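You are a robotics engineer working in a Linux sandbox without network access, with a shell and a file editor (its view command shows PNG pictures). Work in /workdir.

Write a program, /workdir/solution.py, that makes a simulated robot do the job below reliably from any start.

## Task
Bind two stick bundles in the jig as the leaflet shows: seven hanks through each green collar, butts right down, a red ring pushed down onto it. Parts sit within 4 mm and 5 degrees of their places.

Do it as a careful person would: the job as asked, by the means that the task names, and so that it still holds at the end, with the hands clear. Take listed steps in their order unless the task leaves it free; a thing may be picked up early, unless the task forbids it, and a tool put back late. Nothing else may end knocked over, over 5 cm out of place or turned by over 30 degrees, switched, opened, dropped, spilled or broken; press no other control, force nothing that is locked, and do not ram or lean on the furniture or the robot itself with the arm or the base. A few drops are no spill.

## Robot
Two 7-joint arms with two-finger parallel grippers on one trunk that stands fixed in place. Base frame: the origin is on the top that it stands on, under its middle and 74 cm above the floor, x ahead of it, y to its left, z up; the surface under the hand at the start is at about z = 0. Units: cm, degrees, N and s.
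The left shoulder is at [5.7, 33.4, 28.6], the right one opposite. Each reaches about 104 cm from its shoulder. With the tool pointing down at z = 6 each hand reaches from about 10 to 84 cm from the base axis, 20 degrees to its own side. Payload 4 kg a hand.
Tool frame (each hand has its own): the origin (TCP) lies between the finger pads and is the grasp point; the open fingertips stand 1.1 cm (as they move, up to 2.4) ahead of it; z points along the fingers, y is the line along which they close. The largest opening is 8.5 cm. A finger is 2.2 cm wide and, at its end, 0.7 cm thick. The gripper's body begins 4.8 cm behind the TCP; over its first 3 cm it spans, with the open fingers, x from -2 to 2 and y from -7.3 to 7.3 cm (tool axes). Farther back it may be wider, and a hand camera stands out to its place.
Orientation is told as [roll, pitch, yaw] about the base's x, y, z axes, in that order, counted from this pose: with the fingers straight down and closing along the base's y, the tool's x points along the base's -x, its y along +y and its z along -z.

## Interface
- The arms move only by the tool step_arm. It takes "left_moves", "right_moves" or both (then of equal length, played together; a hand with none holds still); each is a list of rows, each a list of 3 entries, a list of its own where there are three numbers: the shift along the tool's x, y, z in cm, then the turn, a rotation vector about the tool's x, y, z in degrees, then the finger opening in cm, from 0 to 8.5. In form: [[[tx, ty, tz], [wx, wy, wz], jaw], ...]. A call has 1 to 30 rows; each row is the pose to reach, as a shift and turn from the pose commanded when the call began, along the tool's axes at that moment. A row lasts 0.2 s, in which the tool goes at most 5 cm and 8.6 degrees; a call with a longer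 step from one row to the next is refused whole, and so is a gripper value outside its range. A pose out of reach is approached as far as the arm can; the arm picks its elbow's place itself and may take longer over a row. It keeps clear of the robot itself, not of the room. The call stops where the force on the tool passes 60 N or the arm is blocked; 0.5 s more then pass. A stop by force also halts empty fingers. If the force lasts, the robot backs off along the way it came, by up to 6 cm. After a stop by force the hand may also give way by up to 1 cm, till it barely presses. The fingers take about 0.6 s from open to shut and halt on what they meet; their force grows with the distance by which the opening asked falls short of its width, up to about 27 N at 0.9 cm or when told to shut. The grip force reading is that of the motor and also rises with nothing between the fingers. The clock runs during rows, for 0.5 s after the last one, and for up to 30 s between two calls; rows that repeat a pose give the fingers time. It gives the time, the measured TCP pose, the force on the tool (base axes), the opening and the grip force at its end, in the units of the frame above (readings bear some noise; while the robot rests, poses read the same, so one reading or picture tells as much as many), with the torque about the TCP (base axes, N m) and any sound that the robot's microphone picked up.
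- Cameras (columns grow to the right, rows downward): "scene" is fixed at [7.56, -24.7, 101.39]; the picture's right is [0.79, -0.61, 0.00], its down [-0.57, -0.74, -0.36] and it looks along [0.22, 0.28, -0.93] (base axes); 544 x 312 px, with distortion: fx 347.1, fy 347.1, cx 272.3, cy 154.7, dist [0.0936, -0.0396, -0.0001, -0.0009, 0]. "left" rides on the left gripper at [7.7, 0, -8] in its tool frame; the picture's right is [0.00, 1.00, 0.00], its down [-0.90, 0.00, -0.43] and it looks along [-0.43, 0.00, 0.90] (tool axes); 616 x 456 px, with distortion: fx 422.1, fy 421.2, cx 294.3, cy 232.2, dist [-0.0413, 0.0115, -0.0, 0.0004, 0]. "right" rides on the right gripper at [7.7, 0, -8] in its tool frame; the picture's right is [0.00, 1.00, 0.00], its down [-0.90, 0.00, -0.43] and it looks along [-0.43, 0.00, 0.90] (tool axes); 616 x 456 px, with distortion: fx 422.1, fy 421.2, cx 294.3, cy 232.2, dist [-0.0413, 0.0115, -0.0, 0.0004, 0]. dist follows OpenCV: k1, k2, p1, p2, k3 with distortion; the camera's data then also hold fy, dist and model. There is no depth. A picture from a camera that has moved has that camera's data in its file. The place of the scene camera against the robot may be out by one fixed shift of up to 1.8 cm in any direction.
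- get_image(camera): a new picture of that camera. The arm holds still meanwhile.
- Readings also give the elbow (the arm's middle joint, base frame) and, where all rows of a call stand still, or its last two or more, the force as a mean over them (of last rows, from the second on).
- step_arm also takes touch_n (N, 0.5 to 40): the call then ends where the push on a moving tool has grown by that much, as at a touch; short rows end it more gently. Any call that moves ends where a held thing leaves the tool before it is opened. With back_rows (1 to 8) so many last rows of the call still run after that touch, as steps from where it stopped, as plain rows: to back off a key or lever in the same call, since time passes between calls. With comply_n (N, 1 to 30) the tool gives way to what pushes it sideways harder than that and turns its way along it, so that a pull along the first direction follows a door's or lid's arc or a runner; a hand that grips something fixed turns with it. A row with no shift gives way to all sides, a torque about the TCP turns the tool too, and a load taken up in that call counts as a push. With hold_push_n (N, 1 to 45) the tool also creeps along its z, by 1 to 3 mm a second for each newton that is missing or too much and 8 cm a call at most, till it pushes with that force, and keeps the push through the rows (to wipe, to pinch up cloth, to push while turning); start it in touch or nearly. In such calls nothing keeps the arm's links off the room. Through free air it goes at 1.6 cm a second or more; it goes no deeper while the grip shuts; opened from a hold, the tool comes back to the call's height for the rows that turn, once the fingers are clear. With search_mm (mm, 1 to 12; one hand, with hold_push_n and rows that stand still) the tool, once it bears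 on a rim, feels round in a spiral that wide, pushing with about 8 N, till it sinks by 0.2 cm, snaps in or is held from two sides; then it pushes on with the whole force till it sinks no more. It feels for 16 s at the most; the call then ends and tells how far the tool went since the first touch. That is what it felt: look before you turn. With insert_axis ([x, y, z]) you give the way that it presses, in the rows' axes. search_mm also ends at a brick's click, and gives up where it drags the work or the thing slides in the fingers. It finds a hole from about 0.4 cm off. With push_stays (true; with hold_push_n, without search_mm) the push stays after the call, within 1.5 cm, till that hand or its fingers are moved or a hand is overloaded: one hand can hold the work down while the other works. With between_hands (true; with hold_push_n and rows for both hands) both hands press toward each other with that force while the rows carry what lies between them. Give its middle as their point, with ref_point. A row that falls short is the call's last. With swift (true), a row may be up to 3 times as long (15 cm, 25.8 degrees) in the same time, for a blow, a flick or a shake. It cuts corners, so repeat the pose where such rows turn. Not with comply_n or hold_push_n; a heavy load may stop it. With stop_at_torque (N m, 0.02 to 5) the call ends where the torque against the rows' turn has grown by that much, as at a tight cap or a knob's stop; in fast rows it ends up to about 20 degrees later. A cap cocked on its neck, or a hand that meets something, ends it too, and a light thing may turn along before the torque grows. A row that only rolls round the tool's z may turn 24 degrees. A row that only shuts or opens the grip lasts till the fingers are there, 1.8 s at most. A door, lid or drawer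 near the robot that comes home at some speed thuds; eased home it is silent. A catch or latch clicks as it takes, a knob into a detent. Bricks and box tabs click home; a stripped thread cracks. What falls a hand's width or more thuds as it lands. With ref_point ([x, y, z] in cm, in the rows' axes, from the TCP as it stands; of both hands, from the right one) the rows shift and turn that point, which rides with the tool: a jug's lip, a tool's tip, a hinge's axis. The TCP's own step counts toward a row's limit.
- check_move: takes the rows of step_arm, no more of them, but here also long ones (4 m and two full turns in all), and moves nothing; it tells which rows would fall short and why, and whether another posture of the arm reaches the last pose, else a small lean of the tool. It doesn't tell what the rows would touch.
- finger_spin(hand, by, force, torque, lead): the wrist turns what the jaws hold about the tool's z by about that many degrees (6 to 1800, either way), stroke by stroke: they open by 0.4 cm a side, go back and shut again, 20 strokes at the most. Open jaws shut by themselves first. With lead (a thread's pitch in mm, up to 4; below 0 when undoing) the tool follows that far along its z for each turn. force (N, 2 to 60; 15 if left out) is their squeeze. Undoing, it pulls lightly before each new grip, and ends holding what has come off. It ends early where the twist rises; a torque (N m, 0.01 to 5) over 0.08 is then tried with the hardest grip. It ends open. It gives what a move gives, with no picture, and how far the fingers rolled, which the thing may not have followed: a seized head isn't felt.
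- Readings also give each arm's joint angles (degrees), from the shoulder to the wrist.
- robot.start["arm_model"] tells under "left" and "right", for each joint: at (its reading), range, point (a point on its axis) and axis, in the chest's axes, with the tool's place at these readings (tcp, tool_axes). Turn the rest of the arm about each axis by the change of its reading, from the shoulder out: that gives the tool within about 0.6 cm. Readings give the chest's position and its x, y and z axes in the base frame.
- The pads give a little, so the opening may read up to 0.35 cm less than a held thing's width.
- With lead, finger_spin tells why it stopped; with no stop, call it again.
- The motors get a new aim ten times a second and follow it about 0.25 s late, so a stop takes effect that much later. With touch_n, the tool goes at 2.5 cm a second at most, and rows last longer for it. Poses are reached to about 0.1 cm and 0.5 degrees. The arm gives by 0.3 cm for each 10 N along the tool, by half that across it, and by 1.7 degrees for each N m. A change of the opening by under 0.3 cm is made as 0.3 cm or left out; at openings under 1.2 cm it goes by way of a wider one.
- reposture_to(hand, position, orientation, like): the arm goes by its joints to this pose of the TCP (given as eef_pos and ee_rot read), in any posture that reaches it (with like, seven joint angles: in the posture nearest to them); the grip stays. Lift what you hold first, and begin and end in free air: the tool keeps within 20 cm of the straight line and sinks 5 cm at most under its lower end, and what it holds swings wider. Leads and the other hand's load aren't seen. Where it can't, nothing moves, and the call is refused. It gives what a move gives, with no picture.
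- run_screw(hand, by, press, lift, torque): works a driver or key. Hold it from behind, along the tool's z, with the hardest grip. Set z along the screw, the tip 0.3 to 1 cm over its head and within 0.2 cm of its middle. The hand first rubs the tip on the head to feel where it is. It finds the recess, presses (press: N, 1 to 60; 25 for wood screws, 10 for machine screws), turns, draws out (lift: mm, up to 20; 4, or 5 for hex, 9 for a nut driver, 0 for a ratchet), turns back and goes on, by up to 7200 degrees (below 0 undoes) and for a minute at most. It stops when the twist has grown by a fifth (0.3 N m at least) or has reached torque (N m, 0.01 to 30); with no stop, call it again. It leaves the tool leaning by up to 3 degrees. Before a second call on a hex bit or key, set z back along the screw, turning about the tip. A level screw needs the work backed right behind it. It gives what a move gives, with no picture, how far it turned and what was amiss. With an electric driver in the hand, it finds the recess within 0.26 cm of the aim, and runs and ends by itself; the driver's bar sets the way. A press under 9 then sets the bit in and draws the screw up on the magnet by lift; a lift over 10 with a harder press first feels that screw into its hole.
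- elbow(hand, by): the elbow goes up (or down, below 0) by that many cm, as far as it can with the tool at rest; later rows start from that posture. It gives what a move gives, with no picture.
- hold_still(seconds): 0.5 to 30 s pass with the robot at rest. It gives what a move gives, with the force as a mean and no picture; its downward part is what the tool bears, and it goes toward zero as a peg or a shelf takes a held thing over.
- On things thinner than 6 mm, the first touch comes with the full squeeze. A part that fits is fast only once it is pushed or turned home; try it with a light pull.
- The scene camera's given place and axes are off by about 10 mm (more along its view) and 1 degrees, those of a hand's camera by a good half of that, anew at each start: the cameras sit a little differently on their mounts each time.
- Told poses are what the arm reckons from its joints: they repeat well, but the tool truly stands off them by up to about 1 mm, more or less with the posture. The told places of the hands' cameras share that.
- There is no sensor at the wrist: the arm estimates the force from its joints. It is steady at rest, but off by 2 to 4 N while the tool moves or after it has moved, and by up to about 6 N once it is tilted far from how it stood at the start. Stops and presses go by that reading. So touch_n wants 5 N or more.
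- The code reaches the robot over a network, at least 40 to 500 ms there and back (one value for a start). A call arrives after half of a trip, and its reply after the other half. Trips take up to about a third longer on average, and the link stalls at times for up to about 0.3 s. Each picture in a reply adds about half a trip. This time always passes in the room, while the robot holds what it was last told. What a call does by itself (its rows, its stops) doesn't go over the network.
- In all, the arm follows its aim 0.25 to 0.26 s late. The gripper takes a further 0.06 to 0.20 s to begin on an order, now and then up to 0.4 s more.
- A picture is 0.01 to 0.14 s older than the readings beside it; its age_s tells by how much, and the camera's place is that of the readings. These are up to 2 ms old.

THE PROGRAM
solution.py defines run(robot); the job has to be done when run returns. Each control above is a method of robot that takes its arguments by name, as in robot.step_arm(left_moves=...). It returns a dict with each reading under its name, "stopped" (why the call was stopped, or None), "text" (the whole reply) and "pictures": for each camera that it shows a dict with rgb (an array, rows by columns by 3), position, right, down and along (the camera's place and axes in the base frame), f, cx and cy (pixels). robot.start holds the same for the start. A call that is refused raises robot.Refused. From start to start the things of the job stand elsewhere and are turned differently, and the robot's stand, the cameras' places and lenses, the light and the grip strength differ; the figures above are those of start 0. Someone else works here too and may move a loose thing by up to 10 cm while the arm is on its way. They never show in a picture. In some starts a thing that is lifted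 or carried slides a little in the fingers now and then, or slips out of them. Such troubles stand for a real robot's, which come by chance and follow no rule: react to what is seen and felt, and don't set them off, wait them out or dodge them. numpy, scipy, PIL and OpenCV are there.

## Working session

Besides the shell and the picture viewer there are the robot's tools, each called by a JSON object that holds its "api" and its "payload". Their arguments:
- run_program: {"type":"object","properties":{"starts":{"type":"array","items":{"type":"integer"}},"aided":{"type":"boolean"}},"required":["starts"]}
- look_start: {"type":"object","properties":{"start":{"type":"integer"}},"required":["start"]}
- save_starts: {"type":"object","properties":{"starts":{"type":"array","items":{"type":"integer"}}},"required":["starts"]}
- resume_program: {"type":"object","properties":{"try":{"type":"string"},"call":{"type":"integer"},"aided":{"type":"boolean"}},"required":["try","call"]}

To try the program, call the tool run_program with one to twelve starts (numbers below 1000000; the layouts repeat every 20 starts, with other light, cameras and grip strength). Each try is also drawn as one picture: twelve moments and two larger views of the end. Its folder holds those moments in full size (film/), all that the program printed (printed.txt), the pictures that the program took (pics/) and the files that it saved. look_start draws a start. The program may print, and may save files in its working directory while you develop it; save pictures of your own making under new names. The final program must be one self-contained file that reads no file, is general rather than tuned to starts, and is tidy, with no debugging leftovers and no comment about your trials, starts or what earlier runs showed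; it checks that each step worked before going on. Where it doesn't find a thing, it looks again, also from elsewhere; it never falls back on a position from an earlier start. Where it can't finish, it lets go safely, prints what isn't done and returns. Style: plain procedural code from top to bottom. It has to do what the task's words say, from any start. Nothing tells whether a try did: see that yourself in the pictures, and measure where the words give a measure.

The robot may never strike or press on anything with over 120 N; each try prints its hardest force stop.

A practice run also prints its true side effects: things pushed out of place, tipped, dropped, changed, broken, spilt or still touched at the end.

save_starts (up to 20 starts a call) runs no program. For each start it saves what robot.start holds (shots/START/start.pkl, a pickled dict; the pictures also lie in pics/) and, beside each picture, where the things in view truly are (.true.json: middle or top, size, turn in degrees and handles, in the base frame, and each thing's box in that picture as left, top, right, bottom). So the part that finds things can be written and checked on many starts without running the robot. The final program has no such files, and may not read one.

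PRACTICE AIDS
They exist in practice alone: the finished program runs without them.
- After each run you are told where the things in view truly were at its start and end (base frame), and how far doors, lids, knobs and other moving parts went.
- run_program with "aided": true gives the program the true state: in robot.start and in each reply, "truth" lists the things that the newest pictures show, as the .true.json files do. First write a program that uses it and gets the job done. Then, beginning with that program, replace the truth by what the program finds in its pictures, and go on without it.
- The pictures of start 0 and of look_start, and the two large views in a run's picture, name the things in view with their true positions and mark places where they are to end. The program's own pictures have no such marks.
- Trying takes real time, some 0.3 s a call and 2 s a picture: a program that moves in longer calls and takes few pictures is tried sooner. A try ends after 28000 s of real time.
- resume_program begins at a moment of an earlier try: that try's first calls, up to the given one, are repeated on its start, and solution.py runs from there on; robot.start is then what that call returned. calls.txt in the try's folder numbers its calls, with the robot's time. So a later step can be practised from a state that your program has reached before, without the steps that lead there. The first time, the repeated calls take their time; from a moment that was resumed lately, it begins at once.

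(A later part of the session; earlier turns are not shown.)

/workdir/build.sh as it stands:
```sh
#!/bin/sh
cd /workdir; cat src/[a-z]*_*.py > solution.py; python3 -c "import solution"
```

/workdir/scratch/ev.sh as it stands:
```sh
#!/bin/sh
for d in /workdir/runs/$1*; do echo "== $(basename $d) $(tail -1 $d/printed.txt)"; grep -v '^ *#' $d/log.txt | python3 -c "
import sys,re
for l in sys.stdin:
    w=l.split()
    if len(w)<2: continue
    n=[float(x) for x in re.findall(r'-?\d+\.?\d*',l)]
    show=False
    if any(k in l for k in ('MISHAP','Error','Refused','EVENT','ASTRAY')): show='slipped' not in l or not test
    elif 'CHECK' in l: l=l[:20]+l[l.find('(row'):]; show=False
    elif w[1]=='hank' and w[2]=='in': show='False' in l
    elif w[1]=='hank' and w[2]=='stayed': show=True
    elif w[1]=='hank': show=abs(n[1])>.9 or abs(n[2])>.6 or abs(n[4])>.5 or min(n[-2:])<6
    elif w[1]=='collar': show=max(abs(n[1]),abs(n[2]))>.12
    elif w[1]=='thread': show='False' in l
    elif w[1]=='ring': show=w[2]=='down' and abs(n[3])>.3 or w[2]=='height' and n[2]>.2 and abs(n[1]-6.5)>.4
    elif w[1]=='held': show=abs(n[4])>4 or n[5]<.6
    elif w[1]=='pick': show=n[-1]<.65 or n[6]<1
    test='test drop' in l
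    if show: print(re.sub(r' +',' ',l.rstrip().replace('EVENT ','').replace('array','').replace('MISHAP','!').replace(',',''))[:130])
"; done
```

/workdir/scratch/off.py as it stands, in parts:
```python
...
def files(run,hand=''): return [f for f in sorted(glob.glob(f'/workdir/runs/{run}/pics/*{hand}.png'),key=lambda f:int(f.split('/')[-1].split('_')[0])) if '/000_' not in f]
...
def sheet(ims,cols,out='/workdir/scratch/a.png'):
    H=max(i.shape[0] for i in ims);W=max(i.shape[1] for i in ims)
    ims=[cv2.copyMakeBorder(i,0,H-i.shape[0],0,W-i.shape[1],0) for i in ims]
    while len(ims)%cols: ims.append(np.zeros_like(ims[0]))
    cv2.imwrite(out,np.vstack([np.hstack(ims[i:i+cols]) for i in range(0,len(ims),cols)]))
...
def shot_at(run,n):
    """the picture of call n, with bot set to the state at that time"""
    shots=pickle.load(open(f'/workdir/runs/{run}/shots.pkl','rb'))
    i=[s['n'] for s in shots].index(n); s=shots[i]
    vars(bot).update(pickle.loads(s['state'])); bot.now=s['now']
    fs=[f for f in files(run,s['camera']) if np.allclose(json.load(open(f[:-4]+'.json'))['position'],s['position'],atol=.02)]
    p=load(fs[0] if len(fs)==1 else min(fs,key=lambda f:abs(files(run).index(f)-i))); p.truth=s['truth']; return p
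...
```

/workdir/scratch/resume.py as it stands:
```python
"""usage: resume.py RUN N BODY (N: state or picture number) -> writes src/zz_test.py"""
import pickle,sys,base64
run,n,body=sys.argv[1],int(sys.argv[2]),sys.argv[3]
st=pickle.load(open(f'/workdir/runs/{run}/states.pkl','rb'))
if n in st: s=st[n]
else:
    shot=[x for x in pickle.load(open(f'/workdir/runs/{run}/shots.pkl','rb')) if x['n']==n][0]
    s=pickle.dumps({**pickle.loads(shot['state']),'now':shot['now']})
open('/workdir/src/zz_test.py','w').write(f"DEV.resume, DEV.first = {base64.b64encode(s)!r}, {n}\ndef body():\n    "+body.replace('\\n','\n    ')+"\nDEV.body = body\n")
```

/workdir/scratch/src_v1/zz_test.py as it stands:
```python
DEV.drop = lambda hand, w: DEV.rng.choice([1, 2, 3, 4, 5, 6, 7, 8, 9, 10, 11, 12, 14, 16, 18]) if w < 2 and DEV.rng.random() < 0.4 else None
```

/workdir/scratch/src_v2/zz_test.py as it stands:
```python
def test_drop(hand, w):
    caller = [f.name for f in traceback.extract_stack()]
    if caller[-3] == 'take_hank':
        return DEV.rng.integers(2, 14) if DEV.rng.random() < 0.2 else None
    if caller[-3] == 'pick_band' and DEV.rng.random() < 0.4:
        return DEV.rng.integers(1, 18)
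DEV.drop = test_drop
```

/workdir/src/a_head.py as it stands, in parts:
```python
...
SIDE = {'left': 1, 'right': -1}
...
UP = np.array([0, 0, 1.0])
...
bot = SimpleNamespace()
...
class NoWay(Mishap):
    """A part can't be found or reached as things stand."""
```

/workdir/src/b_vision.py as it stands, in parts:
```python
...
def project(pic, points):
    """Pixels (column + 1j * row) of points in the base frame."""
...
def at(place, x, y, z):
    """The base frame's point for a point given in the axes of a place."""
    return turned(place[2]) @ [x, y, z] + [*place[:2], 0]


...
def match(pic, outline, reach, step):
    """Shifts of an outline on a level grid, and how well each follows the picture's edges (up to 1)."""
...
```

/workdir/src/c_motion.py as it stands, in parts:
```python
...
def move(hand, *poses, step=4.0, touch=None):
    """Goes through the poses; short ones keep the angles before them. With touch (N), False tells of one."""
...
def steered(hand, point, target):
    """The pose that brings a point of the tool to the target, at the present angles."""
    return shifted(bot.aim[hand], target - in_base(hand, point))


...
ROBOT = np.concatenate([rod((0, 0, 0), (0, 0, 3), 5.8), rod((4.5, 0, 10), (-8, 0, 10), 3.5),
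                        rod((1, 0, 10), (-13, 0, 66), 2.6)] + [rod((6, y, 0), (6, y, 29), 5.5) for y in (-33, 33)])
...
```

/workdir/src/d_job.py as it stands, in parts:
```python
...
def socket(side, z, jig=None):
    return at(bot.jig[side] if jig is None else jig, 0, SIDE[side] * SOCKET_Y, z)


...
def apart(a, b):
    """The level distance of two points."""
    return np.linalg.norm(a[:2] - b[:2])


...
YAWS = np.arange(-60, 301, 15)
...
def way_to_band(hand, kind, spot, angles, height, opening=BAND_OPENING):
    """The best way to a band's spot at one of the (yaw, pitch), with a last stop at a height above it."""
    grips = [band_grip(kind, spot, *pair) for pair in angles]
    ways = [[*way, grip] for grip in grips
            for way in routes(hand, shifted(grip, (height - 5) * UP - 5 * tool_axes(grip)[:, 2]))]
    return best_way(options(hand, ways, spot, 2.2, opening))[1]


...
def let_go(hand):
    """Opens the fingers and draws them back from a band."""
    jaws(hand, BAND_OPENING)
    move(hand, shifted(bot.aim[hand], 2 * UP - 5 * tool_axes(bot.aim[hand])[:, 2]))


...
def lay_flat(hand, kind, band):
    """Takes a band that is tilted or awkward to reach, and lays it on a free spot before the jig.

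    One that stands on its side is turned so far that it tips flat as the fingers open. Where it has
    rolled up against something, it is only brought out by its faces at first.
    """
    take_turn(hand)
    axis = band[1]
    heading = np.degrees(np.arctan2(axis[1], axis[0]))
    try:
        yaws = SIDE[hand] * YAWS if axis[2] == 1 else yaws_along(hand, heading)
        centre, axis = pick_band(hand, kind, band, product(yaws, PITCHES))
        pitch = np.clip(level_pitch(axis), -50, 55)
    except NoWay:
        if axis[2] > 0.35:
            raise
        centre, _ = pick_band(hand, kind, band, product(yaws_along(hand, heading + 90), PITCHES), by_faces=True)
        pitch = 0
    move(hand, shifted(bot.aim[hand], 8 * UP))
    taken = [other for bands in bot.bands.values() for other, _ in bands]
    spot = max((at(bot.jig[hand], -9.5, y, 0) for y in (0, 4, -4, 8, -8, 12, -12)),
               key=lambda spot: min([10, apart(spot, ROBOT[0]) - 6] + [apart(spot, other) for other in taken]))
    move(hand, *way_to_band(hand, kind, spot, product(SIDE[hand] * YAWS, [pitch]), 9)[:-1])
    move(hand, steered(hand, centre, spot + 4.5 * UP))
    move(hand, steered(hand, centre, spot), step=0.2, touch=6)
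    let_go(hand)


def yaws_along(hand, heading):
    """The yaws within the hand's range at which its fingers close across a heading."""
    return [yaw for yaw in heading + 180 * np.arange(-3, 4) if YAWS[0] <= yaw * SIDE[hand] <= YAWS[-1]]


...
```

```bash
cd /workdir; grep -v '^ *#' runs/040_start162/log.txt | grep -v 'level\|band \|refine' | cut -c1-130
```

```text
1012.2 ring height 5.35 0.0
1026.8 way right 6 4 42.28 [49.16 -9.88  4.35 -6.38  0.    0.  ] 5.33
1061.8 pick ring [49.16 -9.88  2.38] [0.11 0.99 0.03] [0.09 0.08 0.  ] 0.79
1063.0 pick ring [49.25 -9.81  2.38] [0.11 0.99 0.03] [-0.    0.06  0.  ] 0.71
1068.0 way right 42 4 34.0 [ 25.06   0.88   2.55 -30.     0.     0.  ] 6.26
1078.8 MISHAP fit_ring right the ring had to be laid flat first
1096.7 ring height 15.85 0.06
1111.2 way right 5 4 42.28 [  26.04    0.34    2.55 -119.96    0.      0.  ] 7.21
1140.4 pick ring [26.04  0.34  2.38] [-0.5  -0.87  0.03] [ 0.04 -0.02  0.  ] 0.96
1141.7 pick ring [26.08  0.32  2.38] [-0.5  -0.87  0.03] [-0.01 -0.06  0.  ] 0.97
1147.2 way right 4 4 13.0 [ 24.27   1.34   2.64 -30.   -50.     0.  ] 11.7
1147.2 CHECK right [ 24.27   1.34   2.64 -30.   -50.     0.  ] right hand would fall short: row 3 (row 3: the arm would meet the r
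1147.2 way right 4 4 13.0 [ 24.41   1.53   2.64 -45.   -50.     0.  ] 12.5
1160.2 MISHAP fit_ring right the ring had to be laid flat first
1178.9 ring height 16.95 0.06
1193.4 way right 215 4 42.28 [ 24.27   1.49   2.55 -45.     0.     0.  ] 1.45
1227.5 pick ring [24.27  1.49  0.8 ] [0. 0. 1.] [0.02 0.05 0.  ] 0.94
1228.8 pick ring [24.29  1.54  0.8 ] [0. 0. 1.] [-0.02 -0.    0.  ] 0.97
1232.8 way right 50 4 34.0 [ 39.53 -18.64   6.55 -90.     0.     0.  ] 5.31
1237.7 held ring [-0.04  0.04  1.82] -0.95 1.0
1244.8 set ring [-0.    0.   -0.07] True
1254.0 way right 9 4 44.0 [ 39.53 -19.7    6.41 -89.96  62.     0.  ] 9.34
1257.8 pick ring [ 39.53 -18.64   4.8 ] [0. 0. 1.] [0.06 0.15 0.  ] 0.97
1259.0 pick ring [ 39.6  -18.49   4.8 ] [0. 0. 1.] [-0.    0.01  0.  ] 0.95
1266.2 held ring [-0.9   0.02  1.59] 3.15 1.0
1278.2 thread 0.4 120 True [-0.07 -0.   -3.03] [4.0, 0.1, 3.8]
1288.9 ring down [-0.03  0.09  0.09] True
1291.7 ring height 6.55 0.95
```

```bash
cd /workdir; rm src/zz_test.py; python3 - <<'E'
p='src/d_job.py'; s=open(p).read()
i=s.index("    taken = [other for bands in bot.bands.values()"); j=s.index("def yaws_along(")
s=s[:i]+'''    for spot in sorted((at(bot.jig[hand], -9.5, y, 0) for y in (0, 4, -4, 8, -8, 12, -12)), key=crowding)[:4]:
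        with suppress(NoWay):
            move(hand, *way_to_band(hand, kind, spot, product(SIDE[hand] * YAWS, [pitch]), 9)[:-1])
            move(hand, steered(hand, centre, spot + 4.5 * UP))
            move(hand, steered(hand, centre, spot), step=0.2, touch=6)
            return let_go(hand)
    raise NoWay('there is no clear way to a free spot')


def crowding(spot):
    """How closely the robot's post and the loose bands hem a spot in."""
    gaps = [apart(spot, other) for bands in bot.bands.values() for other, _ in bands]
    return 10 - min(10, apart(spot, ROBOT[0]) - 6, *gaps)


'''+s[j:]
open(p,'w').write(s)
E
./build.sh; rm -rf scratch/src_v3; cp -r src scratch/src_v3
```

```text
(no output)
```

{"api": "run_program", "payload": {"starts": [167,168,169,170,172,174,178,179,186,198]}}

```text
start 167: the program ran to its end; ended at 1021 s after 539 calls; force stops 0; side effects: none; picture: runs/041_start167/film.png
truly, at the start (base frame, cm): palm stick hank middle [42.6, 24.5, 13.3], turned -90.0 degrees; palm stick hank middle [42.6, 19.5, 13.3], turned -90.0 degrees; palm stick hank middle [42.6, 14.5, 13.3], turned -90.0 degrees; palm stick hank middle [42.6, 9.5, 13.3], turned -90.0 degrees; palm stick hank middle [37.6, 22.0, 13.3], turned -90.0 degrees; palm stick hank middle [37.6, 17.0, 13.3], turned -90.0 degrees; palm stick hank middle [37.6, 12.0, 13.3], turned -90.0 degrees; green raffia collar middle [20.5, -1.5, 1.4], turned -37.0 degrees; red raffia ring middle [21.9, 22.2, 0.8], turned 3.0 degrees; palm stick hank middle [42.6, -27.5, 13.3], turned -90.0 degrees; palm stick hank middle [42.6, -32.5, 13.3], turned -90.0 degrees; palm stick hank middle [42.6, -37.5, 13.3], turned -90.0 degrees; palm stick hank middle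 [42.6, -42.5, 13.3], turned -90.0 degrees; palm stick hank middle [37.6, -30.0, 13.3], turned -90.0 degrees; palm stick hank middle [37.6, -35.0, 13.3], turned -90.0 degrees; palm stick hank middle [37.6, -40.0, 13.3], turned -90.0 degrees
truly, at the end (base frame, cm): palm stick hank middle [33.3, -1.3, 13.7], turned -90.0 degrees; palm stick hank middle [34.5, -0.5, 13.7], turned -90.0 degrees; palm stick hank middle [35.6, -1.3, 13.7], turned -90.0 degrees; palm stick hank middle [34.5, -2.0, 13.7], turned -90.0 degrees; palm stick hank middle [33.4, -2.7, 13.7], turned -90.0 degrees; palm stick hank middle [34.5, -3.4, 13.7], turned -92.0 degrees; palm stick hank middle [35.8, -2.7, 13.7], turned -90.0 degrees; green raffia collar middle [34.5, -2.0, 4.8], turned -34.0 degrees; red raffia ring middle [34.6, -2.0, 7.0], turned -30.0 degrees; palm stick hank middle [34.5, -16.0, 13.7], turned 120.0 degrees; palm stick hank middle [35.7, -16.7, 13.7], turned -90.0 degrees; palm stick hank middle [34.4, -17.3, 13.7], turned -90.0 degrees; palm stick hank middle [33.3, -16.7, 13.7], turned -91.0 degrees; palm stick hank middle [35.7, -15.3, 13.7], turned -90.0 degrees; palm stick hank middle [34.5, -14.7, 13.7], turned -89.0 degrees; palm stick hank middle [33.4, -15.3, 13.7], turned -90.0 degrees
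Both bundles are bound.

start 168: the program ran to its end; ended at 938 s after 467 calls; force stops 0; side effects: none; picture: runs/041_start168/film.png
truly, at the start (base frame, cm): palm stick hank middle [42.6, 24.5, 13.3], turned -90.0 degrees; palm stick hank middle [42.6, 19.5, 13.3], turned -90.0 degrees; palm stick hank middle [42.6, 14.5, 13.3], turned -90.0 degrees; palm stick hank middle [42.6, 9.5, 13.3], turned -90.0 degrees; palm stick hank middle [37.6, 22.0, 13.3], turned -90.0 degrees; palm stick hank middle [37.6, 17.0, 13.3], turned -90.0 degrees; palm stick hank middle [37.6, 12.0, 13.3], turned -90.0 degrees; green raffia collar middle [18.3, -6.0, 1.4], turned -144.0 degrees; red raffia ring middle [28.1, 18.2, 0.8], turned -38.0 degrees; palm stick hank middle [42.6, -27.5, 13.3], turned -90.0 degrees; palm stick hank middle [42.6, -32.5, 13.3], turned -90.0 degrees; palm stick hank middle [42.6, -37.5, 13.3], turned -90.0 degrees; palm stick hank middle [42.6, -42.5, 13.3], turned -90.0 degrees; palm stick hank middle [37.6, -30.0, 13.3], turned -90.0 degrees; palm stick hank middle [37.6, -35.0, 13.3], turned -90.0 degrees; palm stick hank middle [37.6, -40.0, 13.3], turned -90.0 degrees
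truly, at the end (base frame, cm): palm stick hank middle [33.3, -1.3, 13.7], turned -90.0 degrees; palm stick hank middle [34.5, -0.7, 13.7], turned -90.0 degrees; palm stick hank middle [35.8, -1.3, 13.7], turned -90.0 degrees; palm stick hank middle [34.5, -2.0, 13.7], turned -90.0 degrees; palm stick hank middle [33.3, -2.7, 13.7], turned -90.0 degrees; palm stick hank middle [34.5, -3.4, 13.7], turned -90.0 degrees; palm stick hank middle [35.7, -2.7, 13.7], turned -90.0 degrees; green raffia collar middle [34.5, -2.0, 4.8], turned -150.0 degrees; red raffia ring middle [34.5, -2.0, 7.0], turned -114.0 degrees; palm stick hank middle [34.5, -16.0, 13.7], turned -90.0 degrees; palm stick hank middle [35.7, -16.7, 13.7], turned -92.0 degrees; palm stick hank middle [34.5, -17.4, 13.7], turned -90.0 degrees; palm stick hank middle [33.3, -16.7, 13.7], turned -90.0 degrees; palm stick hank middle [35.7, -15.4, 13.7], turned -91.0 degrees; palm stick hank middle [34.5, -14.6, 13.7], turned -90.0 degrees; palm stick hank middle [33.4, -15.3, 13.7], turned -90.0 degrees
Both bundles are bound.

start 169: the program ran to its end; ended at 812 s after 437 calls; force stops 0; side effects: none; picture: runs/041_start169/film.png
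truly, at the start (base frame, cm): palm stick hank middle [42.6, 44.5, 13.3], turned -90.0 degrees; palm stick hank middle [42.6, 39.5, 13.3], turned -90.0 degrees; palm stick hank middle [42.6, 34.5, 13.3], turned -90.0 degrees; palm stick hank middle [42.6, 29.5, 13.3], turned -90.0 degrees; palm stick hank middle [37.6, 42.0, 13.3], turned -90.0 degrees; palm stick hank middle [37.6, 37.0, 13.3], turned -90.0 degrees; palm stick hank middle [37.6, 32.0, 13.3], turned -90.0 degrees; green raffia collar middle [20.7, 14.5, 1.4], turned 12.0 degrees; red raffia ring middle [26.3, 38.0, 0.8], turned 51.0 degrees; palm stick hank middle [42.6, -7.5, 13.3], turned -90.0 degrees; palm stick hank middle [42.6, -12.5, 13.3], turned -90.0 degrees; palm stick hank middle [42.6, -17.5, 13.3], turned -90.0 degrees; palm stick hank middle [42.6, -22.5, 13.3], turned -90.0 degrees; palm stick hank middle [37.6, -10.0, 13.3], turned -90.0 degrees; palm stick hank middle [37.6, -15.0, 13.3], turned -90.0 degrees; palm stick hank middle [37.6, -20.0, 13.3], turned -90.0 degrees
truly, at the end (base frame, cm): palm stick hank middle [33.3, 18.7, 13.7], turned -90.0 degrees; palm stick hank middle [34.5, 19.3, 13.7], turned -90.0 degrees; palm stick hank middle [35.6, 18.7, 13.7], turned -90.0 degrees; palm stick hank middle [34.5, 18.0, 13.7], turned -90.0 degrees; palm stick hank middle [33.4, 17.4, 13.7], turned -90.0 degrees; palm stick hank middle [34.5, 16.7, 13.7], turned -90.0 degrees; palm stick hank middle [35.6, 17.4, 13.7], turned -90.0 degrees; green raffia collar middle [34.5, 18.0, 4.8], turned 14.0 degrees; red raffia ring middle [34.5, 17.9, 7.0], turned -7.0 degrees; palm stick hank middle [34.5, 4.0, 13.7], turned -90.0 degrees; palm stick hank middle [35.6, 3.4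, 13.7], turned -90.0 degrees; palm stick hank middle [34.5, 2.7, 13.7], turned -90.0 degrees; palm stick hank middle [33.4, 3.3, 13.7], turned -90.0 degrees; palm stick hank middle [35.7, 4.7, 13.7], turned -90.0 degrees; palm stick hank middle [34.5, 5.3, 13.7], turned -90.0 degrees; palm stick hank middle [33.4, 4.7, 13.7], turned -90.0 degrees
Both bundles are bound.

start 170: the program ran to its end; ended at 1095 s after 562 calls; force stops 0; side effects: none; picture: runs/041_start170/film.png
truly, at the start (base frame, cm): palm stick hank middle [42.6, 34.5, 13.3], turned -90.0 degrees; palm stick hank middle [42.6, 29.5, 13.3], turned -90.0 degrees; palm stick hank middle [42.6, 24.5, 13.3], turned -90.0 degrees; palm stick hank middle [42.6, 19.5, 13.3], turned -90.0 degrees; palm stick hank middle [37.6, 32.0, 13.3], turned -90.0 degrees; palm stick hank middle [37.6, 27.0, 13.3], turned -90.0 degrees; palm stick hank middle [37.6, 22.0, 13.3], turned -90.0 degrees; green raffia collar middle [27.4, 16.4, 1.4], turned 4.0 degrees; red raffia ring middle [24.8, 33.3, 0.8], turned 91.0 degrees; palm stick hank middle [42.6, -17.5, 13.3], turned -90.0 degrees; palm stick hank middle [42.6, -22.5, 13.3], turned -90.0 degrees; palm stick hank middle [42.6, -27.5, 13.3], turned -90.0 degrees; palm stick hank middle [42.6, -32.5, 13.3], turned -90.0 degrees; palm stick hank middle [37.6, -20.0, 13.3], turned -90.0 degrees; palm stick hank middle [37.6, -25.0, 13.3], turned -90.0 degrees; palm stick hank middle [37.6, -30.0, 13.3], turned -90.0 degrees
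truly, at the end (base frame, cm): palm stick hank middle [33.4, 8.7, 13.7], turned -90.0 degrees; palm stick hank middle [34.5, 9.4, 13.7], turned -90.0 degrees; palm stick hank middle [35.7, 8.7, 13.7], turned -90.0 degrees; palm stick hank middle [34.5, 8.0, 13.7], turned -90.0 degrees; palm stick hank middle [33.2, 7.4, 13.7], turned -90.0 degrees; palm stick hank middle [35.6, 7.3, 13.7], turned -90.0 degrees; green raffia collar middle [34.5, 8.0, 4.8], turned -13.0 degrees; red raffia ring middle [34.5, 8.0, 7.0], turned -165.0 degrees; palm stick hank middle [34.5, -6.0, 13.7], turned -90.0 degrees; palm stick hank middle [35.6, -6.6, 13.7], turned -90.0 degrees; palm stick hank middle [33.3, -6.7, 13.7], turned -90.0 degrees; palm stick hank middle [35.7, -5.3, 13.7], turned -90.0 degrees; palm stick hank middle [34.5, -4.6, 13.7], turned -87.0 degrees; palm stick hank middle [33.3, -5.3, 13.7], turned 12.0 degrees; green raffia collar middle [34.5, -6.0, 4.8], turned -123.0 degrees; red raffia ring middle [34.5, -6.0, 7.0], turned 118.0 degrees
Both bundles are bound.

start 172: the program ran to its end; ended at 937 s after 469 calls; force stops 0; side effects: none; picture: runs/041_start172/film.png
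truly, at the start (base frame, cm): palm stick hank middle [37.6, 29.5, 13.3], turned -90.0 degrees; palm stick hank middle [37.6, 24.5, 13.3], turned -90.0 degrees; palm stick hank middle [37.6, 19.5, 13.3], turned -90.0 degrees; palm stick hank middle [37.6, 14.5, 13.3], turned -90.0 degrees; palm stick hank middle [32.6, 27.0, 13.3], turned -90.0 degrees; palm stick hank middle [32.6, 22.0, 13.3], turned -90.0 degrees; palm stick hank middle [32.6, 17.0, 13.3], turned -90.0 degrees; green raffia collar middle [18.8, 5.8, 1.4], turned -14.0 degrees; red raffia ring middle [23.2, 16.0, 0.8], turned 104.0 degrees; palm stick hank middle [37.6, -22.5, 13.3], turned -90.0 degrees; palm stick hank middle [37.6, -27.5, 13.3], turned -90.0 degrees; palm stick hank middle [37.6, -32.5, 13.3], turned -90.0 degrees; palm stick hank middle [37.6, -37.5, 13.3], turned -90.0 degrees; palm stick hank middle [32.6, -25.0, 13.3], turned -90.0 degrees; palm stick hank middle [32.6, -30.0, 13.3], turned -90.0 degrees; palm stick hank middle [32.6, -35.0, 13.3], turned -90.0 degrees
truly, at the end (base frame, cm): palm stick hank middle [28.3, 3.7, 13.7], turned -90.0 degrees; palm stick hank middle [29.5, 4.3, 13.7], turned -90.0 degrees; palm stick hank middle [30.7, 3.7, 13.7], turned -90.0 degrees; palm stick hank middle [29.5, 3.0, 13.7], turned -90.0 degrees; palm stick hank middle [28.3, 2.3, 13.7], turned -90.0 degrees; palm stick hank middle [29.5, 1.7, 13.7], turned -90.0 degrees; palm stick hank middle [30.7, 2.3, 13.7], turned -90.0 degrees; green raffia collar middle [29.5, 3.1, 4.8], turned 16.0 degrees; red raffia ring middle [29.5, 3.0, 7.0], turned 30.0 degrees; palm stick hank middle [29.5, -11.0, 13.7], turned -90.0 degrees; palm stick hank middle [30.6, -11.7, 13.7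], turned -90.0 degrees; palm stick hank middle [29.6, -12.3, 13.7], turned -90.0 degrees; palm stick hank middle [28.3, -11.7, 13.7], turned -90.0 degrees; palm stick hank middle [30.7, -10.2, 13.7], turned -90.0 degrees; palm stick hank middle [29.5, -9.6, 13.7], turned -90.0 degrees; palm stick hank middle [28.3, -10.3, 13.7], turned -90.0 degrees
Both bundles are bound.

start 174: the program ran to its end; ended at 888 s after 466 calls; force stops 0; side effects: none; picture: runs/041_start174/film.png
truly, at the start (base frame, cm): palm stick hank middle [42.6, 34.5, 13.3], turned -90.0 degrees; palm stick hank middle [42.6, 29.5, 13.3], turned -90.0 degrees; palm stick hank middle [42.6, 24.5, 13.3], turned -90.0 degrees; palm stick hank middle [42.6, 19.5, 13.3], turned -90.0 degrees; palm stick hank middle [37.6, 32.0, 13.3], turned -90.0 degrees; palm stick hank middle [37.6, 27.0, 13.3], turned -90.0 degrees; palm stick hank middle [37.6, 22.0, 13.3], turned -90.0 degrees; green raffia collar middle [14.1, 10.4, 1.4], turned 4.0 degrees; red raffia ring middle [20.1, 29.0, 0.8], turned -149.0 degrees; palm stick hank middle [42.6, -17.5, 13.3], turned -90.0 degrees; palm stick hank middle [42.6, -22.5, 13.3], turned -90.0 degrees; palm stick hank middle [42.6, -27.5, 13.3], turned -90.0 degrees; palm stick hank middle [42.6, -32.5, 13.3], turned -90.0 degrees; palm stick hank middle [37.6, -20.0, 13.3], turned -90.0 degrees; palm stick hank middle [37.6, -25.0, 13.3], turned -90.0 degrees; palm stick hank middle [37.6, -30.0, 13.3], turned -90.0 degrees
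truly, at the end (base frame, cm): palm stick hank middle [33.4, 8.7, 13.7], turned -91.0 degrees; palm stick hank middle [34.5, 9.4, 13.7], turned -90.0 degrees; palm stick hank middle [35.7, 8.7, 13.7], turned -90.0 degrees; palm stick hank middle [34.5, 8.0, 13.7], turned -90.0 degrees; palm stick hank middle [33.3, 7.3, 13.7], turned -99.0 degrees; palm stick hank middle [34.5, 6.6, 13.7], turned -90.0 degrees; palm stick hank middle [35.7, 7.4, 13.7], turned -90.0 degrees; green raffia collar middle [34.4, 8.0, 4.8], turned -1.0 degrees; red raffia ring middle [34.5, 8.0, 7.0], turned -60.0 degrees; palm stick hank middle [34.5, -6.0, 13.7], turned -90.0 degrees; palm stick hank middle [35.7, -6.7, 13.7], turned -92.0 degrees; palm stick hank middle [34.5, -7.3, 13.7], turned -91.0 degrees; palm stick hank middle [33.3, -6.7, 13.7], turned -91.0 degrees; palm stick hank middle [35.7, -5.3, 13.7], turned -91.0 degrees; palm stick hank middle [34.5, -4.6, 13.7], turned -90.0 degrees; palm stick hank middle [33.3, -5.3, 13.7], turned -90.0 degrees
Both bundles are bound.

start 178: the program ran to its end; ended at 898 s after 465 calls; force stops 0; side effects: none; picture: runs/041_start178/film.png
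truly, at the start (base frame, cm): palm stick hank middle [42.6, 44.5, 13.3], turned -90.0 degrees; palm stick hank middle [42.6, 39.5, 13.3], turned -90.0 degrees; palm stick hank middle [42.6, 34.5, 13.3], turned -90.0 degrees; palm stick hank middle [42.6, 29.5, 13.3], turned -90.0 degrees; palm stick hank middle [37.6, 42.0, 13.3], turned -90.0 degrees; palm stick hank middle [37.6, 37.0, 13.3], turned -90.0 degrees; palm stick hank middle [37.6, 32.0, 13.3], turned -90.0 degrees; green raffia collar middle [23.3, 23.9, 1.4], turned 73.0 degrees; red raffia ring middle [27.1, 32.2, 0.8], turned 15.0 degrees; palm stick hank middle [42.6, -7.5, 13.3], turned -90.0 degrees; palm stick hank middle [42.6, -12.5, 13.3], turned -90.0 degrees; palm stick hank middle [42.6, -17.5, 13.3], turned -90.0 degrees; palm stick hank middle [42.6, -22.5, 13.3], turned -90.0 degrees; palm stick hank middle [37.6, -10.0, 13.3], turned -90.0 degrees; palm stick hank middle [37.6, -15.0, 13.3], turned -90.0 degrees; palm stick hank middle [37.6, -20.0, 13.3], turned -90.0 degrees
truly, at the end (base frame, cm): palm stick hank middle [33.3, 18.7, 13.7], turned -90.0 degrees; palm stick hank middle [34.5, 19.4, 13.7], turned -90.0 degrees; palm stick hank middle [35.7, 18.7, 13.7], turned -90.0 degrees; palm stick hank middle [34.5, 18.0, 13.7], turned -90.0 degrees; palm stick hank middle [33.4, 17.4, 13.7], turned -90.0 degrees; palm stick hank middle [34.5, 16.6, 13.7], turned -90.0 degrees; palm stick hank middle [35.6, 17.3, 13.7], turned -90.0 degrees; green raffia collar middle [34.5, 18.0, 4.8], turned 43.0 degrees; red raffia ring middle [34.4, 18.0, 7.0], turned -70.0 degrees; palm stick hank middle [34.5, 4.0, 13.7], turned -91.0 degrees; palm stick hank middle [35.7, 3.4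, 13.7], turned -90.0 degrees; palm stick hank middle [34.5, 2.6, 13.7], turned -90.0 degrees; palm stick hank middle [33.2, 3.3, 13.7], turned -91.0 degrees; palm stick hank middle [35.7, 4.7, 13.7], turned -90.0 degrees; palm stick hank middle [34.5, 5.2, 13.7], turned -90.0 degrees; palm stick hank middle [33.4, 4.7, 13.7], turned -91.0 degrees
Both bundles are bound.

start 179: the program ran to its end; ended at 839 s after 436 calls; force stops 0; side effects: none; picture: runs/041_start179/film.png
truly, at the start (base frame, cm): palm stick hank middle [42.6, 34.5, 13.3], turned -90.0 degrees; palm stick hank middle [42.6, 29.5, 13.3], turned -90.0 degrees; palm stick hank middle [42.6, 24.5, 13.3], turned -90.0 degrees; palm stick hank middle [42.6, 19.5, 13.3], turned -90.0 degrees; palm stick hank middle [37.6, 32.0, 13.3], turned -90.0 degrees; palm stick hank middle [37.6, 27.0, 13.3], turned -90.0 degrees; palm stick hank middle [37.6, 22.0, 13.3], turned -90.0 degrees; green raffia collar middle [24.4, 16.9, 1.4], turned 82.0 degrees; red raffia ring middle [16.8, 24.3, 0.8], turned -130.0 degrees; palm stick hank middle [42.6, -17.5, 13.3], turned -90.0 degrees; palm stick hank middle [42.6, -22.5, 13.3], turned -90.0 degrees; palm stick hank middle [42.6, -27.5, 13.3], turned -90.0 degrees; palm stick hank middle [42.6, -32.5, 13.3], turned -90.0 degrees; palm stick hank middle [37.6, -20.0, 13.3], turned -90.0 degrees; palm stick hank middle [37.6, -25.0, 13.3], turned -90.0 degrees; palm stick hank middle [37.6, -30.0, 13.3], turned -90.0 degrees
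truly, at the end (base frame, cm): palm stick hank middle [33.3, 8.7, 13.7], turned -90.0 degrees; palm stick hank middle [34.6, 9.3, 13.7], turned -90.0 degrees; palm stick hank middle [35.6, 8.7, 13.7], turned -90.0 degrees; palm stick hank middle [34.5, 8.0, 13.7], turned -90.0 degrees; palm stick hank middle [33.3, 7.3, 13.7], turned -90.0 degrees; palm stick hank middle [34.5, 6.6, 13.7], turned -90.0 degrees; palm stick hank middle [35.7, 7.3, 13.7], turned -90.0 degrees; green raffia collar middle [34.5, 8.0, 4.8], turned 83.0 degrees; red raffia ring middle [34.5, 8.0, 7.0], turned 0.0 degrees; palm stick hank middle [34.5, -6.0, 13.7], turned -90.0 degrees; palm stick hank middle [35.7, -6.6, 13.7], turned -90.0 degrees; palm stick hank middle [35.7, -5.3, 13.7], turned -90.0 degrees; palm stick hank middle [34.5, -4.6, 13.7], turned -90.0 degrees; palm stick hank middle [33.3, -5.3, 13.7], turned -90.0 degrees; green raffia collar middle [34.5, -6.0, 4.8], turned -100.0 degrees; red raffia ring middle [34.5, -6.0, 7.0], turned -46.0 degrees
Both bundles are bound.

start 186: the program ran to its end; ended at 1112 s after 557 calls; force stops 0; side effects: none; picture: runs/041_start186/film.png
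truly, at the start (base frame, cm): palm stick hank middle [32.6, 34.5, 13.3], turned -90.0 degrees; palm stick hank middle [32.6, 29.5, 13.3], turned -90.0 degrees; palm stick hank middle [32.6, 24.5, 13.3], turned -90.0 degrees; palm stick hank middle [32.6, 19.5, 13.3], turned -90.0 degrees; palm stick hank middle [27.6, 32.0, 13.3], turned -90.0 degrees; palm stick hank middle [27.6, 27.0, 13.3], turned -90.0 degrees; palm stick hank middle [27.6, 22.0, 13.3], turned -90.0 degrees; green raffia collar middle [17.4, 18.7, 1.4], turned 165.0 degrees; red raffia ring middle [6.2, 17.5, 0.8], turned -172.0 degrees; palm stick hank middle [32.6, -17.5, 13.3], turned -90.0 degrees; palm stick hank middle [32.6, -22.5, 13.3], turned -90.0 degrees; palm stick hank middle [32.6, -27.5, 13.3], turned -90.0 degrees; palm stick hank middle [32.6, -32.5, 13.3], turned -90.0 degrees; palm stick hank middle [27.6, -20.0, 13.3], turned -90.0 degrees; palm stick hank middle [27.6, -25.0, 13.3], turned -90.0 degrees; palm stick hank middle [27.6, -30.0, 13.3], turned -90.0 degrees
truly, at the end (base frame, cm): palm stick hank middle [23.4, 8.7, 13.7], turned -89.0 degrees; palm stick hank middle [24.5, 9.3, 13.7], turned -89.0 degrees; palm stick hank middle [25.6, 8.6, 13.7], turned -90.0 degrees; palm stick hank middle [24.5, 8.1, 13.7], turned -89.0 degrees; palm stick hank middle [23.3, 7.3, 13.7], turned -90.0 degrees; palm stick hank middle [25.6, 7.3, 13.7], turned -90.0 degrees; green raffia collar middle [24.5, 8.0, 4.8], turned 165.0 degrees; red raffia ring middle [24.5, 7.9, 7.0], turned -89.0 degrees; palm stick hank middle [24.5, -6.0, 13.7], turned -90.0 degrees; palm stick hank middle [25.7, -6.7, 13.7], turned 150.0 degrees; palm stick hank middle [24.5, -7.4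, 13.7], turned -90.0 degrees; palm stick hank middle [23.4, -6.6, 13.7], turned -90.0 degrees; palm stick hank middle [25.6, -5.3, 13.7], turned -90.0 degrees; palm stick hank middle [24.5, -4.7, 13.7], turned -90.0 degrees; palm stick hank middle [23.3, -5.3, 13.7], turned -90.0 degrees; green raffia collar middle [24.5, -6.0, 4.8], turned -168.0 degrees
Both bundles are bound.

start 198: the program ran to its end; ended at 782 s after 435 calls; force stops 0; side effects: none; picture: runs/041_start198/film.png
truly, at the start (base frame, cm): palm stick hank middle [42.6, 44.5, 13.3], turned -90.0 degrees; palm stick hank middle [42.6, 39.5, 13.3], turned -90.0 degrees; palm stick hank middle [42.6, 34.5, 13.3], turned -90.0 degrees; palm stick hank middle [42.6, 29.5, 13.3], turned -90.0 degrees; palm stick hank middle [37.6, 42.0, 13.3], turned -90.0 degrees; palm stick hank middle [37.6, 37.0, 13.3], turned -90.0 degrees; palm stick hank middle [37.6, 32.0, 13.3], turned -90.0 degrees; green raffia collar middle [23.3, 23.9, 1.4], turned 73.0 degrees; red raffia ring middle [27.1, 32.2, 0.8], turned 15.0 degrees; palm stick hank middle [42.6, -7.5, 13.3], turned -90.0 degrees; palm stick hank middle [42.6, -12.5, 13.3], turned -90.0 degrees; palm stick hank middle [42.6, -17.5, 13.3], turned -90.0 degrees; palm stick hank middle [42.6, -22.5, 13.3], turned -90.0 degrees; palm stick hank middle [37.6, -10.0, 13.3], turned -90.0 degrees; palm stick hank middle [37.6, -15.0, 13.3], turned -90.0 degrees; palm stick hank middle [37.6, -20.0, 13.3], turned -90.0 degrees
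truly, at the end (base frame, cm): palm stick hank middle [33.3, 18.7, 13.7], turned -89.0 degrees; palm stick hank middle [34.5, 19.4, 13.7], turned -90.0 degrees; palm stick hank middle [35.8, 18.7, 13.7], turned -90.0 degrees; palm stick hank middle [34.5, 18.0, 13.7], turned -90.0 degrees; palm stick hank middle [33.3, 17.3, 13.7], turned -90.0 degrees; palm stick hank middle [34.4, 16.6, 13.7], turned -90.0 degrees; palm stick hank middle [35.6, 17.4, 13.7], turned -90.0 degrees; green raffia collar middle [34.4, 18.0, 4.8], turned 43.0 degrees; red raffia ring middle [34.5, 18.0, 7.0], turned -60.0 degrees; palm stick hank middle [34.5, 3.8, 13.7], turned -90.0 degrees; palm stick hank middle [35.7, 3.2, 13.7], turned -90.0 degrees; palm stick hank middle [34.5, 2.6, 13.7], turned -90.0 degrees; palm stick hank middle [33.3, 3.3, 13.7], turned -90.0 degrees; palm stick hank middle [35.6, 4.5, 13.7], turned -86.0 degrees; palm stick hank middle [34.5, 5.0, 13.7], turned -89.0 degrees; palm stick hank middle [33.3, 4.7, 13.7], turned -90.0 degrees
Both bundles are bound.
```

```bash
cd /workdir; sh scratch/ev.sh 041 | cut -c1-120
```

```text
== 041_start167 Both bundles are bound.
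 222.5 ! add_hank right the part slipped out of the fingers
 269.8 found (([ 4.12 -3.25 0.62]) ([ 0.83 -0.55 0.01]))
 424.6 hank [ 0.25 -1.12 -0.06 -0.04] [ 0.11 -0.01 0. ] [17.03 15.47 15.61]
 521.8 hank [ 0.2 -1.1 -0.04 0. ] [ 0.11 -0.01 0. ] [19.1 14.48 16.46]
== 041_start168 Both bundles are bound.
 769.7 ! fit_ring right the ring is no longer where it was
 882.7 held ring [-0.73 0.03 1.66] 4.57 0.98
== 041_start169 Both bundles are bound.
 135.9 ASTRAY left 1.08
 623.6 held ring [-0.64 0.2 1.71] 5.17 0.93
 755.5 held ring [-0.72 -0.12 1.61] 4.63 0.99
== 041_start170 Both bundles are bound.
 194.6 hank [ 0.15 -0.22 0.12 0.12] [-0.04 0. -0. ] [13.78 5.96 8.25]
 343.9 ! add_hank right the part slipped out of the fingers
 378.8 found (([16.75 -0.02 0.52]) ([ 0.57 -0.82 0.01]))
 430.8 ! add_hank right the part slipped out of the fingers
 474.8 found (([47.35 -1.73 1.71]) ([-0.7 -0.71 0. ]))
 765.7 hank [ 0.37 -0.44 0.22 0.12] [-0.32 0.01 -0. ] [10.09 3.37 6.5 ]
 905.5 thread 0.4 120 False [ 0.24 0.35 -0.34] [1.9 2.1 1.8]
 906.6 held ring [-0.93 0.04 1.98] -4.26 0.91
 930.9 ring down [-0.04 -0.04 -0.37] False
== 041_start172 Both bundles are bound.
 99.2 ! seat_collar right the collar is no longer where it was
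 560.9 hank [-0.01 0.87 -0.04 0.26] [ 0.02 -0. 0. ] [21.32 17.37 25.76]
 700.5 held ring [-0.98 0.14 1.74] 4.23 0.98
 869.2 held ring [-0.69 -0.19 1.53] 4.45 1.0
 877.7 thread 0.4 120 False [ 0.3 -0.27 -0.15] [-0.2 0.7 -0.8]
== 041_start174 Both bundles are bound.
 112.5 ! seat_collar right the collar is no longer where it was
 682.5 held ring [-0.62 0.08 1.46] 4.16 0.98
 704.6 ring down [-0.02 -0. 0.31] True
 825.8 held ring [-0.62 -0.1 1.47] 4.74 0.99
 832.9 thread 0.4 120 False [ 0.19 -0.32 -0.02] [-3.2 -0.1 2.2]
== 041_start178 Both bundles are bound.
 617.2 held ring [-0.85 0.01 4.58] -12.67 1.0
 639.8 ! fit_ring left the ring is no longer where it was
== 041_start179 Both bundles are bound.
 632.4 held ring [-0.87 0.2 1.81] 4.2 1.0
 784.1 held ring [-0.73 -0.14 1.63] 4.18 0.93
== 041_start186 Both bundles are bound.
 111.9 held collar [ 0.14 -0.01 2.33] -4.86 0.9
 120.8 held collar [0.22 0.02 2.23] -8.32 0.9
 129.6 held collar [0.19 0.06 2.28] -9.33 0.9
 293.3 ! add_hank right the part slipped out of the fingers
 362.4 found (([22.22 0.19 12.96]) ([ 0.45 -0.83 -0.33]))
 727.6 hank [ 0.04 -0.33 0.26 0.04] [-0.08 0.01 -0. ] [11.87 3.03 7.25]
 760.6 hank [-0.19 0.67 -0.1 -0.02] [ 0.08 -0.01 0. ] [20.54 19.57 19.7 ]
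1034.7 held ring [-0.76 -0.05 1.55] 4.06 0.97
1042.9 thread 0.4 120 False [ 0.22 -0.31 -0.23] [0.6 -1.5 2.6]
1052.8 thread 0.4 195 False [ 0.37 0.17 -0.49] [0.0 -0.6 1.7]
== 041_start198 Both bundles are bound.
```

```bash
cd /workdir; grep -v '^ *#' runs/041_start198/log.txt | grep "hank in right\|straighten\|thread\|ring down\|calibrate\| collar \[" | grep -v "band\|pick\|held\|set" | cut -c1-130; cat > scratch/t.py <<'E'
exec(open('/workdir/scratch/off.py').read())
L=open('runs/041_start198/log.txt').read().split('\n')
n=[int(re.match(r' *#(\d+)',L[i-2] if 'pic' in L[i-2] else L[i-1]).group(1)) for i,l in enumerate(L) if re.match(r' *[\d.]+ collar \[',l)][0]
p=shot_at('041_start198',n); u=project(p,socket('right',3)); x,y=int(u.real),int(u.imag)
a=cv2.resize(p.shot['rgb'][y-50:y+50,x-50:x+50,::-1],None,fx=4.5,fy=4.5,interpolation=cv2.INTER_CUBIC)
a=np.uint8(255*(a/255.)**.55)
f=files('041_start198')[-1]
sheet([a,cv2.imread(f)],2)
E
python3 scratch/t.py
```

```text
  40.4 calibrate left 12 [34.39 11.    0.11  0.29 -0.17  0.35 -0.22  0.12  0.02] 1280 0.28
  69.1 calibrate right 11 [34.56 10.86 -0.05 -0.18 -0.2  -0.11  0.3   0.27 -0.51] 1297 0.3
 114.1 collar [-0.01  0.1   0.  ] 1.0
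 165.8 collar [ 0.01 -0.11  0.  ] 0.96
 214.1 hank in right None [-0.06 -0.2  24.5 ] [ 0.04 -0.01  4.33] True [0.7, 0.6, 0.6]
 238.0 hank in right 30 [-0.06 -0.18 24.68] [-0.01 -0.03  4.13] True [0.8, 0.6, -0.1]
 262.3 hank in right 330 [-0.05 -0.2  24.63] [ 0.06 -0.02  4.14] True [1.2, 1.4, 0.6]
 285.8 hank in right 90 [-0.03 -0.16 24.66] [ 0.09 -0.01  4.15] True [1.4, 0.6, 0.8]
 311.5 hank in right 270 [ 0.   -0.2  24.47] [0.06 0.07 4.38] True [0.8, 0.4, 1.0]
 335.4 hank in right 150 [ 0.01 -0.18 24.57] [-0.03 -0.    4.25] True [0.6, 0.6, 1.1]
 359.4 hank in right 210 [ 0.01 -0.18 24.69] [ 0.02 -0.03  4.12] True [0.1, 1.2, 0.4]
 614.5 thread 0.4 120 True [ 0.04 -0.02 -2.97] [-1.5, -0.7, -1.6]
 625.2 ring down [-0.04 -0.01  0.01] True
 640.5 straighten 3.83 [0.4, 1.0, 0.4] 0.0
 649.0 straighten 3.53 [1.0, 1.7, 1.0] 0.0
 740.4 thread 0.4 120 True [-0.   -0.02 -2.98] [0.4, 3.0, 1.7]
 751.0 ring down [-0.03  0.05  0.16] True
 767.0 straighten 3.83 [1.0, 1.3, -0.2] 0.0
 775.5 straighten 3.53 [1.6, 1.1, 0.3] 0.1
```

View /workdir/scratch/a.png

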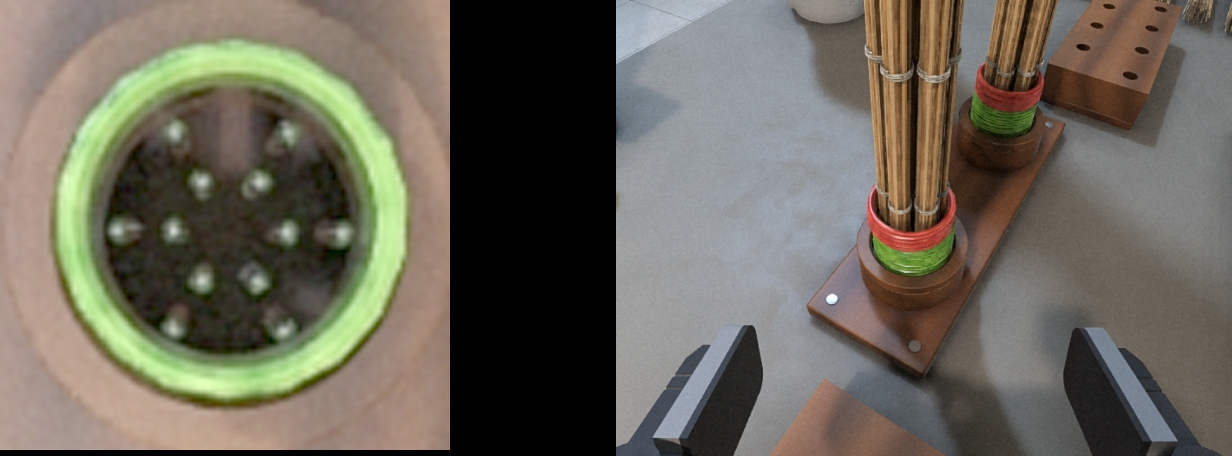

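```bash
cd /workdir; n=$(grep "state.*straighten ('right" runs/041_start198/log.txt | awk '{print $3}'); echo $n; python3 scratch/resume.py 041_start198 $n "side='right'\ntop = socket(side, BUNDLE_TOP_Z + 0.5)\npark(side)\njaws(side, 7.5)\nfor turn, ws in ((90, (3.7,3.4,3.1)), (0, (3.5,3.2,2.9))):\n    pose = posed(top, work_yaw(side) + turn * SIDE[side])\n    move(side, lifted(bot.aim[side], 32), lifted(pose, 32))\n    move(side, pose, step=0.6, touch=10)\n    for w in ws:\n        jaws(side,w)\n        note('pinch',w,width(side), bot.now[side + '_force'], bot.now[side + '_finger_force'])\n        note([t['middle'] for t in look(side).shot.get('truth',[])] if 0 else '')\n    jaws(side,7.5)\npark(side)" && ./build.sh
```

```text
422
```

{"api": "resume_program", "payload": {"try": "041_start198", "call": 422}}

```text
start 198: the program ran to its end; ended at 788 s after 17 calls; force stops 0; side effects: none; picture: runs/042_start198/film.png
truly, at the start (base frame, cm): palm stick hank middle [42.6, 44.5, 13.3], turned -90.0 degrees; palm stick hank middle [42.6, 39.5, 13.3], turned -90.0 degrees; palm stick hank middle [42.6, 34.5, 13.3], turned -90.0 degrees; palm stick hank middle [42.6, 29.5, 13.3], turned -90.0 degrees; palm stick hank middle [37.6, 42.0, 13.3], turned -90.0 degrees; palm stick hank middle [37.6, 37.0, 13.3], turned -90.0 degrees; palm stick hank middle [37.6, 32.0, 13.3], turned -90.0 degrees; green raffia collar middle [23.3, 23.9, 1.4], turned 73.0 degrees; red raffia ring middle [27.1, 32.2, 0.8], turned 15.0 degrees; palm stick hank middle [42.6, -7.5, 13.3], turned -90.0 degrees; palm stick hank middle [42.6, -12.5, 13.3], turned -90.0 degrees; palm stick hank middle [42.6, -17.5, 13.3], turned -90.0 degrees; palm stick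 hank middle [42.6, -22.5, 13.3], turned -90.0 degrees; palm stick hank middle [37.6, -10.0, 13.3], turned -90.0 degrees; palm stick hank middle [37.6, -15.0, 13.3], turned -90.0 degrees; palm stick hank middle [37.6, -20.0, 13.3], turned -90.0 degrees
truly, at the end (base frame, cm): palm stick hank middle [33.3, 18.7, 13.7], turned -89.0 degrees; palm stick hank middle [34.5, 19.4, 13.7], turned -90.0 degrees; palm stick hank middle [35.8, 18.7, 13.7], turned -90.0 degrees; palm stick hank middle [34.5, 18.0, 13.7], turned -90.0 degrees; palm stick hank middle [33.3, 17.3, 13.7], turned -90.0 degrees; palm stick hank middle [34.4, 16.6, 13.7], turned -90.0 degrees; palm stick hank middle [35.6, 17.4, 13.7], turned -90.0 degrees; green raffia collar middle [34.4, 18.0, 4.8], turned 43.0 degrees; red raffia ring middle [34.5, 18.0, 7.0], turned -60.0 degrees; palm stick hank middle [34.5, 4.0, 13.7], turned -90.0 degrees; palm stick hank middle [35.8, 3.3, 13.7], turned -90.0 degrees; palm stick hank middle [34.5, 2.7, 13.7], turned -90.0 degrees; palm stick hank middle [33.4, 3.3, 13.7], turned -90.0 degrees; palm stick hank middle [35.7, 4.8, 13.7], turned -86.0 degrees; palm stick hank middle [34.5, 5.4, 13.7], turned -89.0 degrees; palm stick hank middle [33.4, 4.7, 13.7], turned -90.0 degrees
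```

```bash
cd /workdir; grep pinch runs/042_start198/log.txt; cat > scratch/t.py <<'E'
exec(open('/workdir/scratch/off.py').read())
fs=files('042_start198')[-6:]
sheet([cv2.imread(f)[180:456,130:480] for f in (fs[0],fs[2],fs[3],fs[5])],4)
E
python3 scratch/t.py
```

```text
 767.1 pinch 3.7 3.73 [1.0, 1.7, -0.1] 0.1
 768.4 pinch 3.4 3.44 [1.2, 1.8, 0.0] 0.0
 769.7 pinch 3.1 3.11 [0.9, 1.8, -0.1] 0.6
 778.2 pinch 3.5 3.53 [1.7, 0.9, 0.3] 0.1
 779.5 pinch 3.2 3.24 [1.6, 0.9, 0.2] 0.1
 780.8 pinch 2.9 2.95 [1.7, 1.0, 0.2] 0.1Traceback (most recent call last):
  File "/workdir/scratch/t.py", line 3, in <module>
    sheet([cv2.imread(f)[180:456,130:480] for f in (fs[0],fs[2],fs[3],fs[5])],4)
                                                          ~~^^^
IndexError: list index out of range
```

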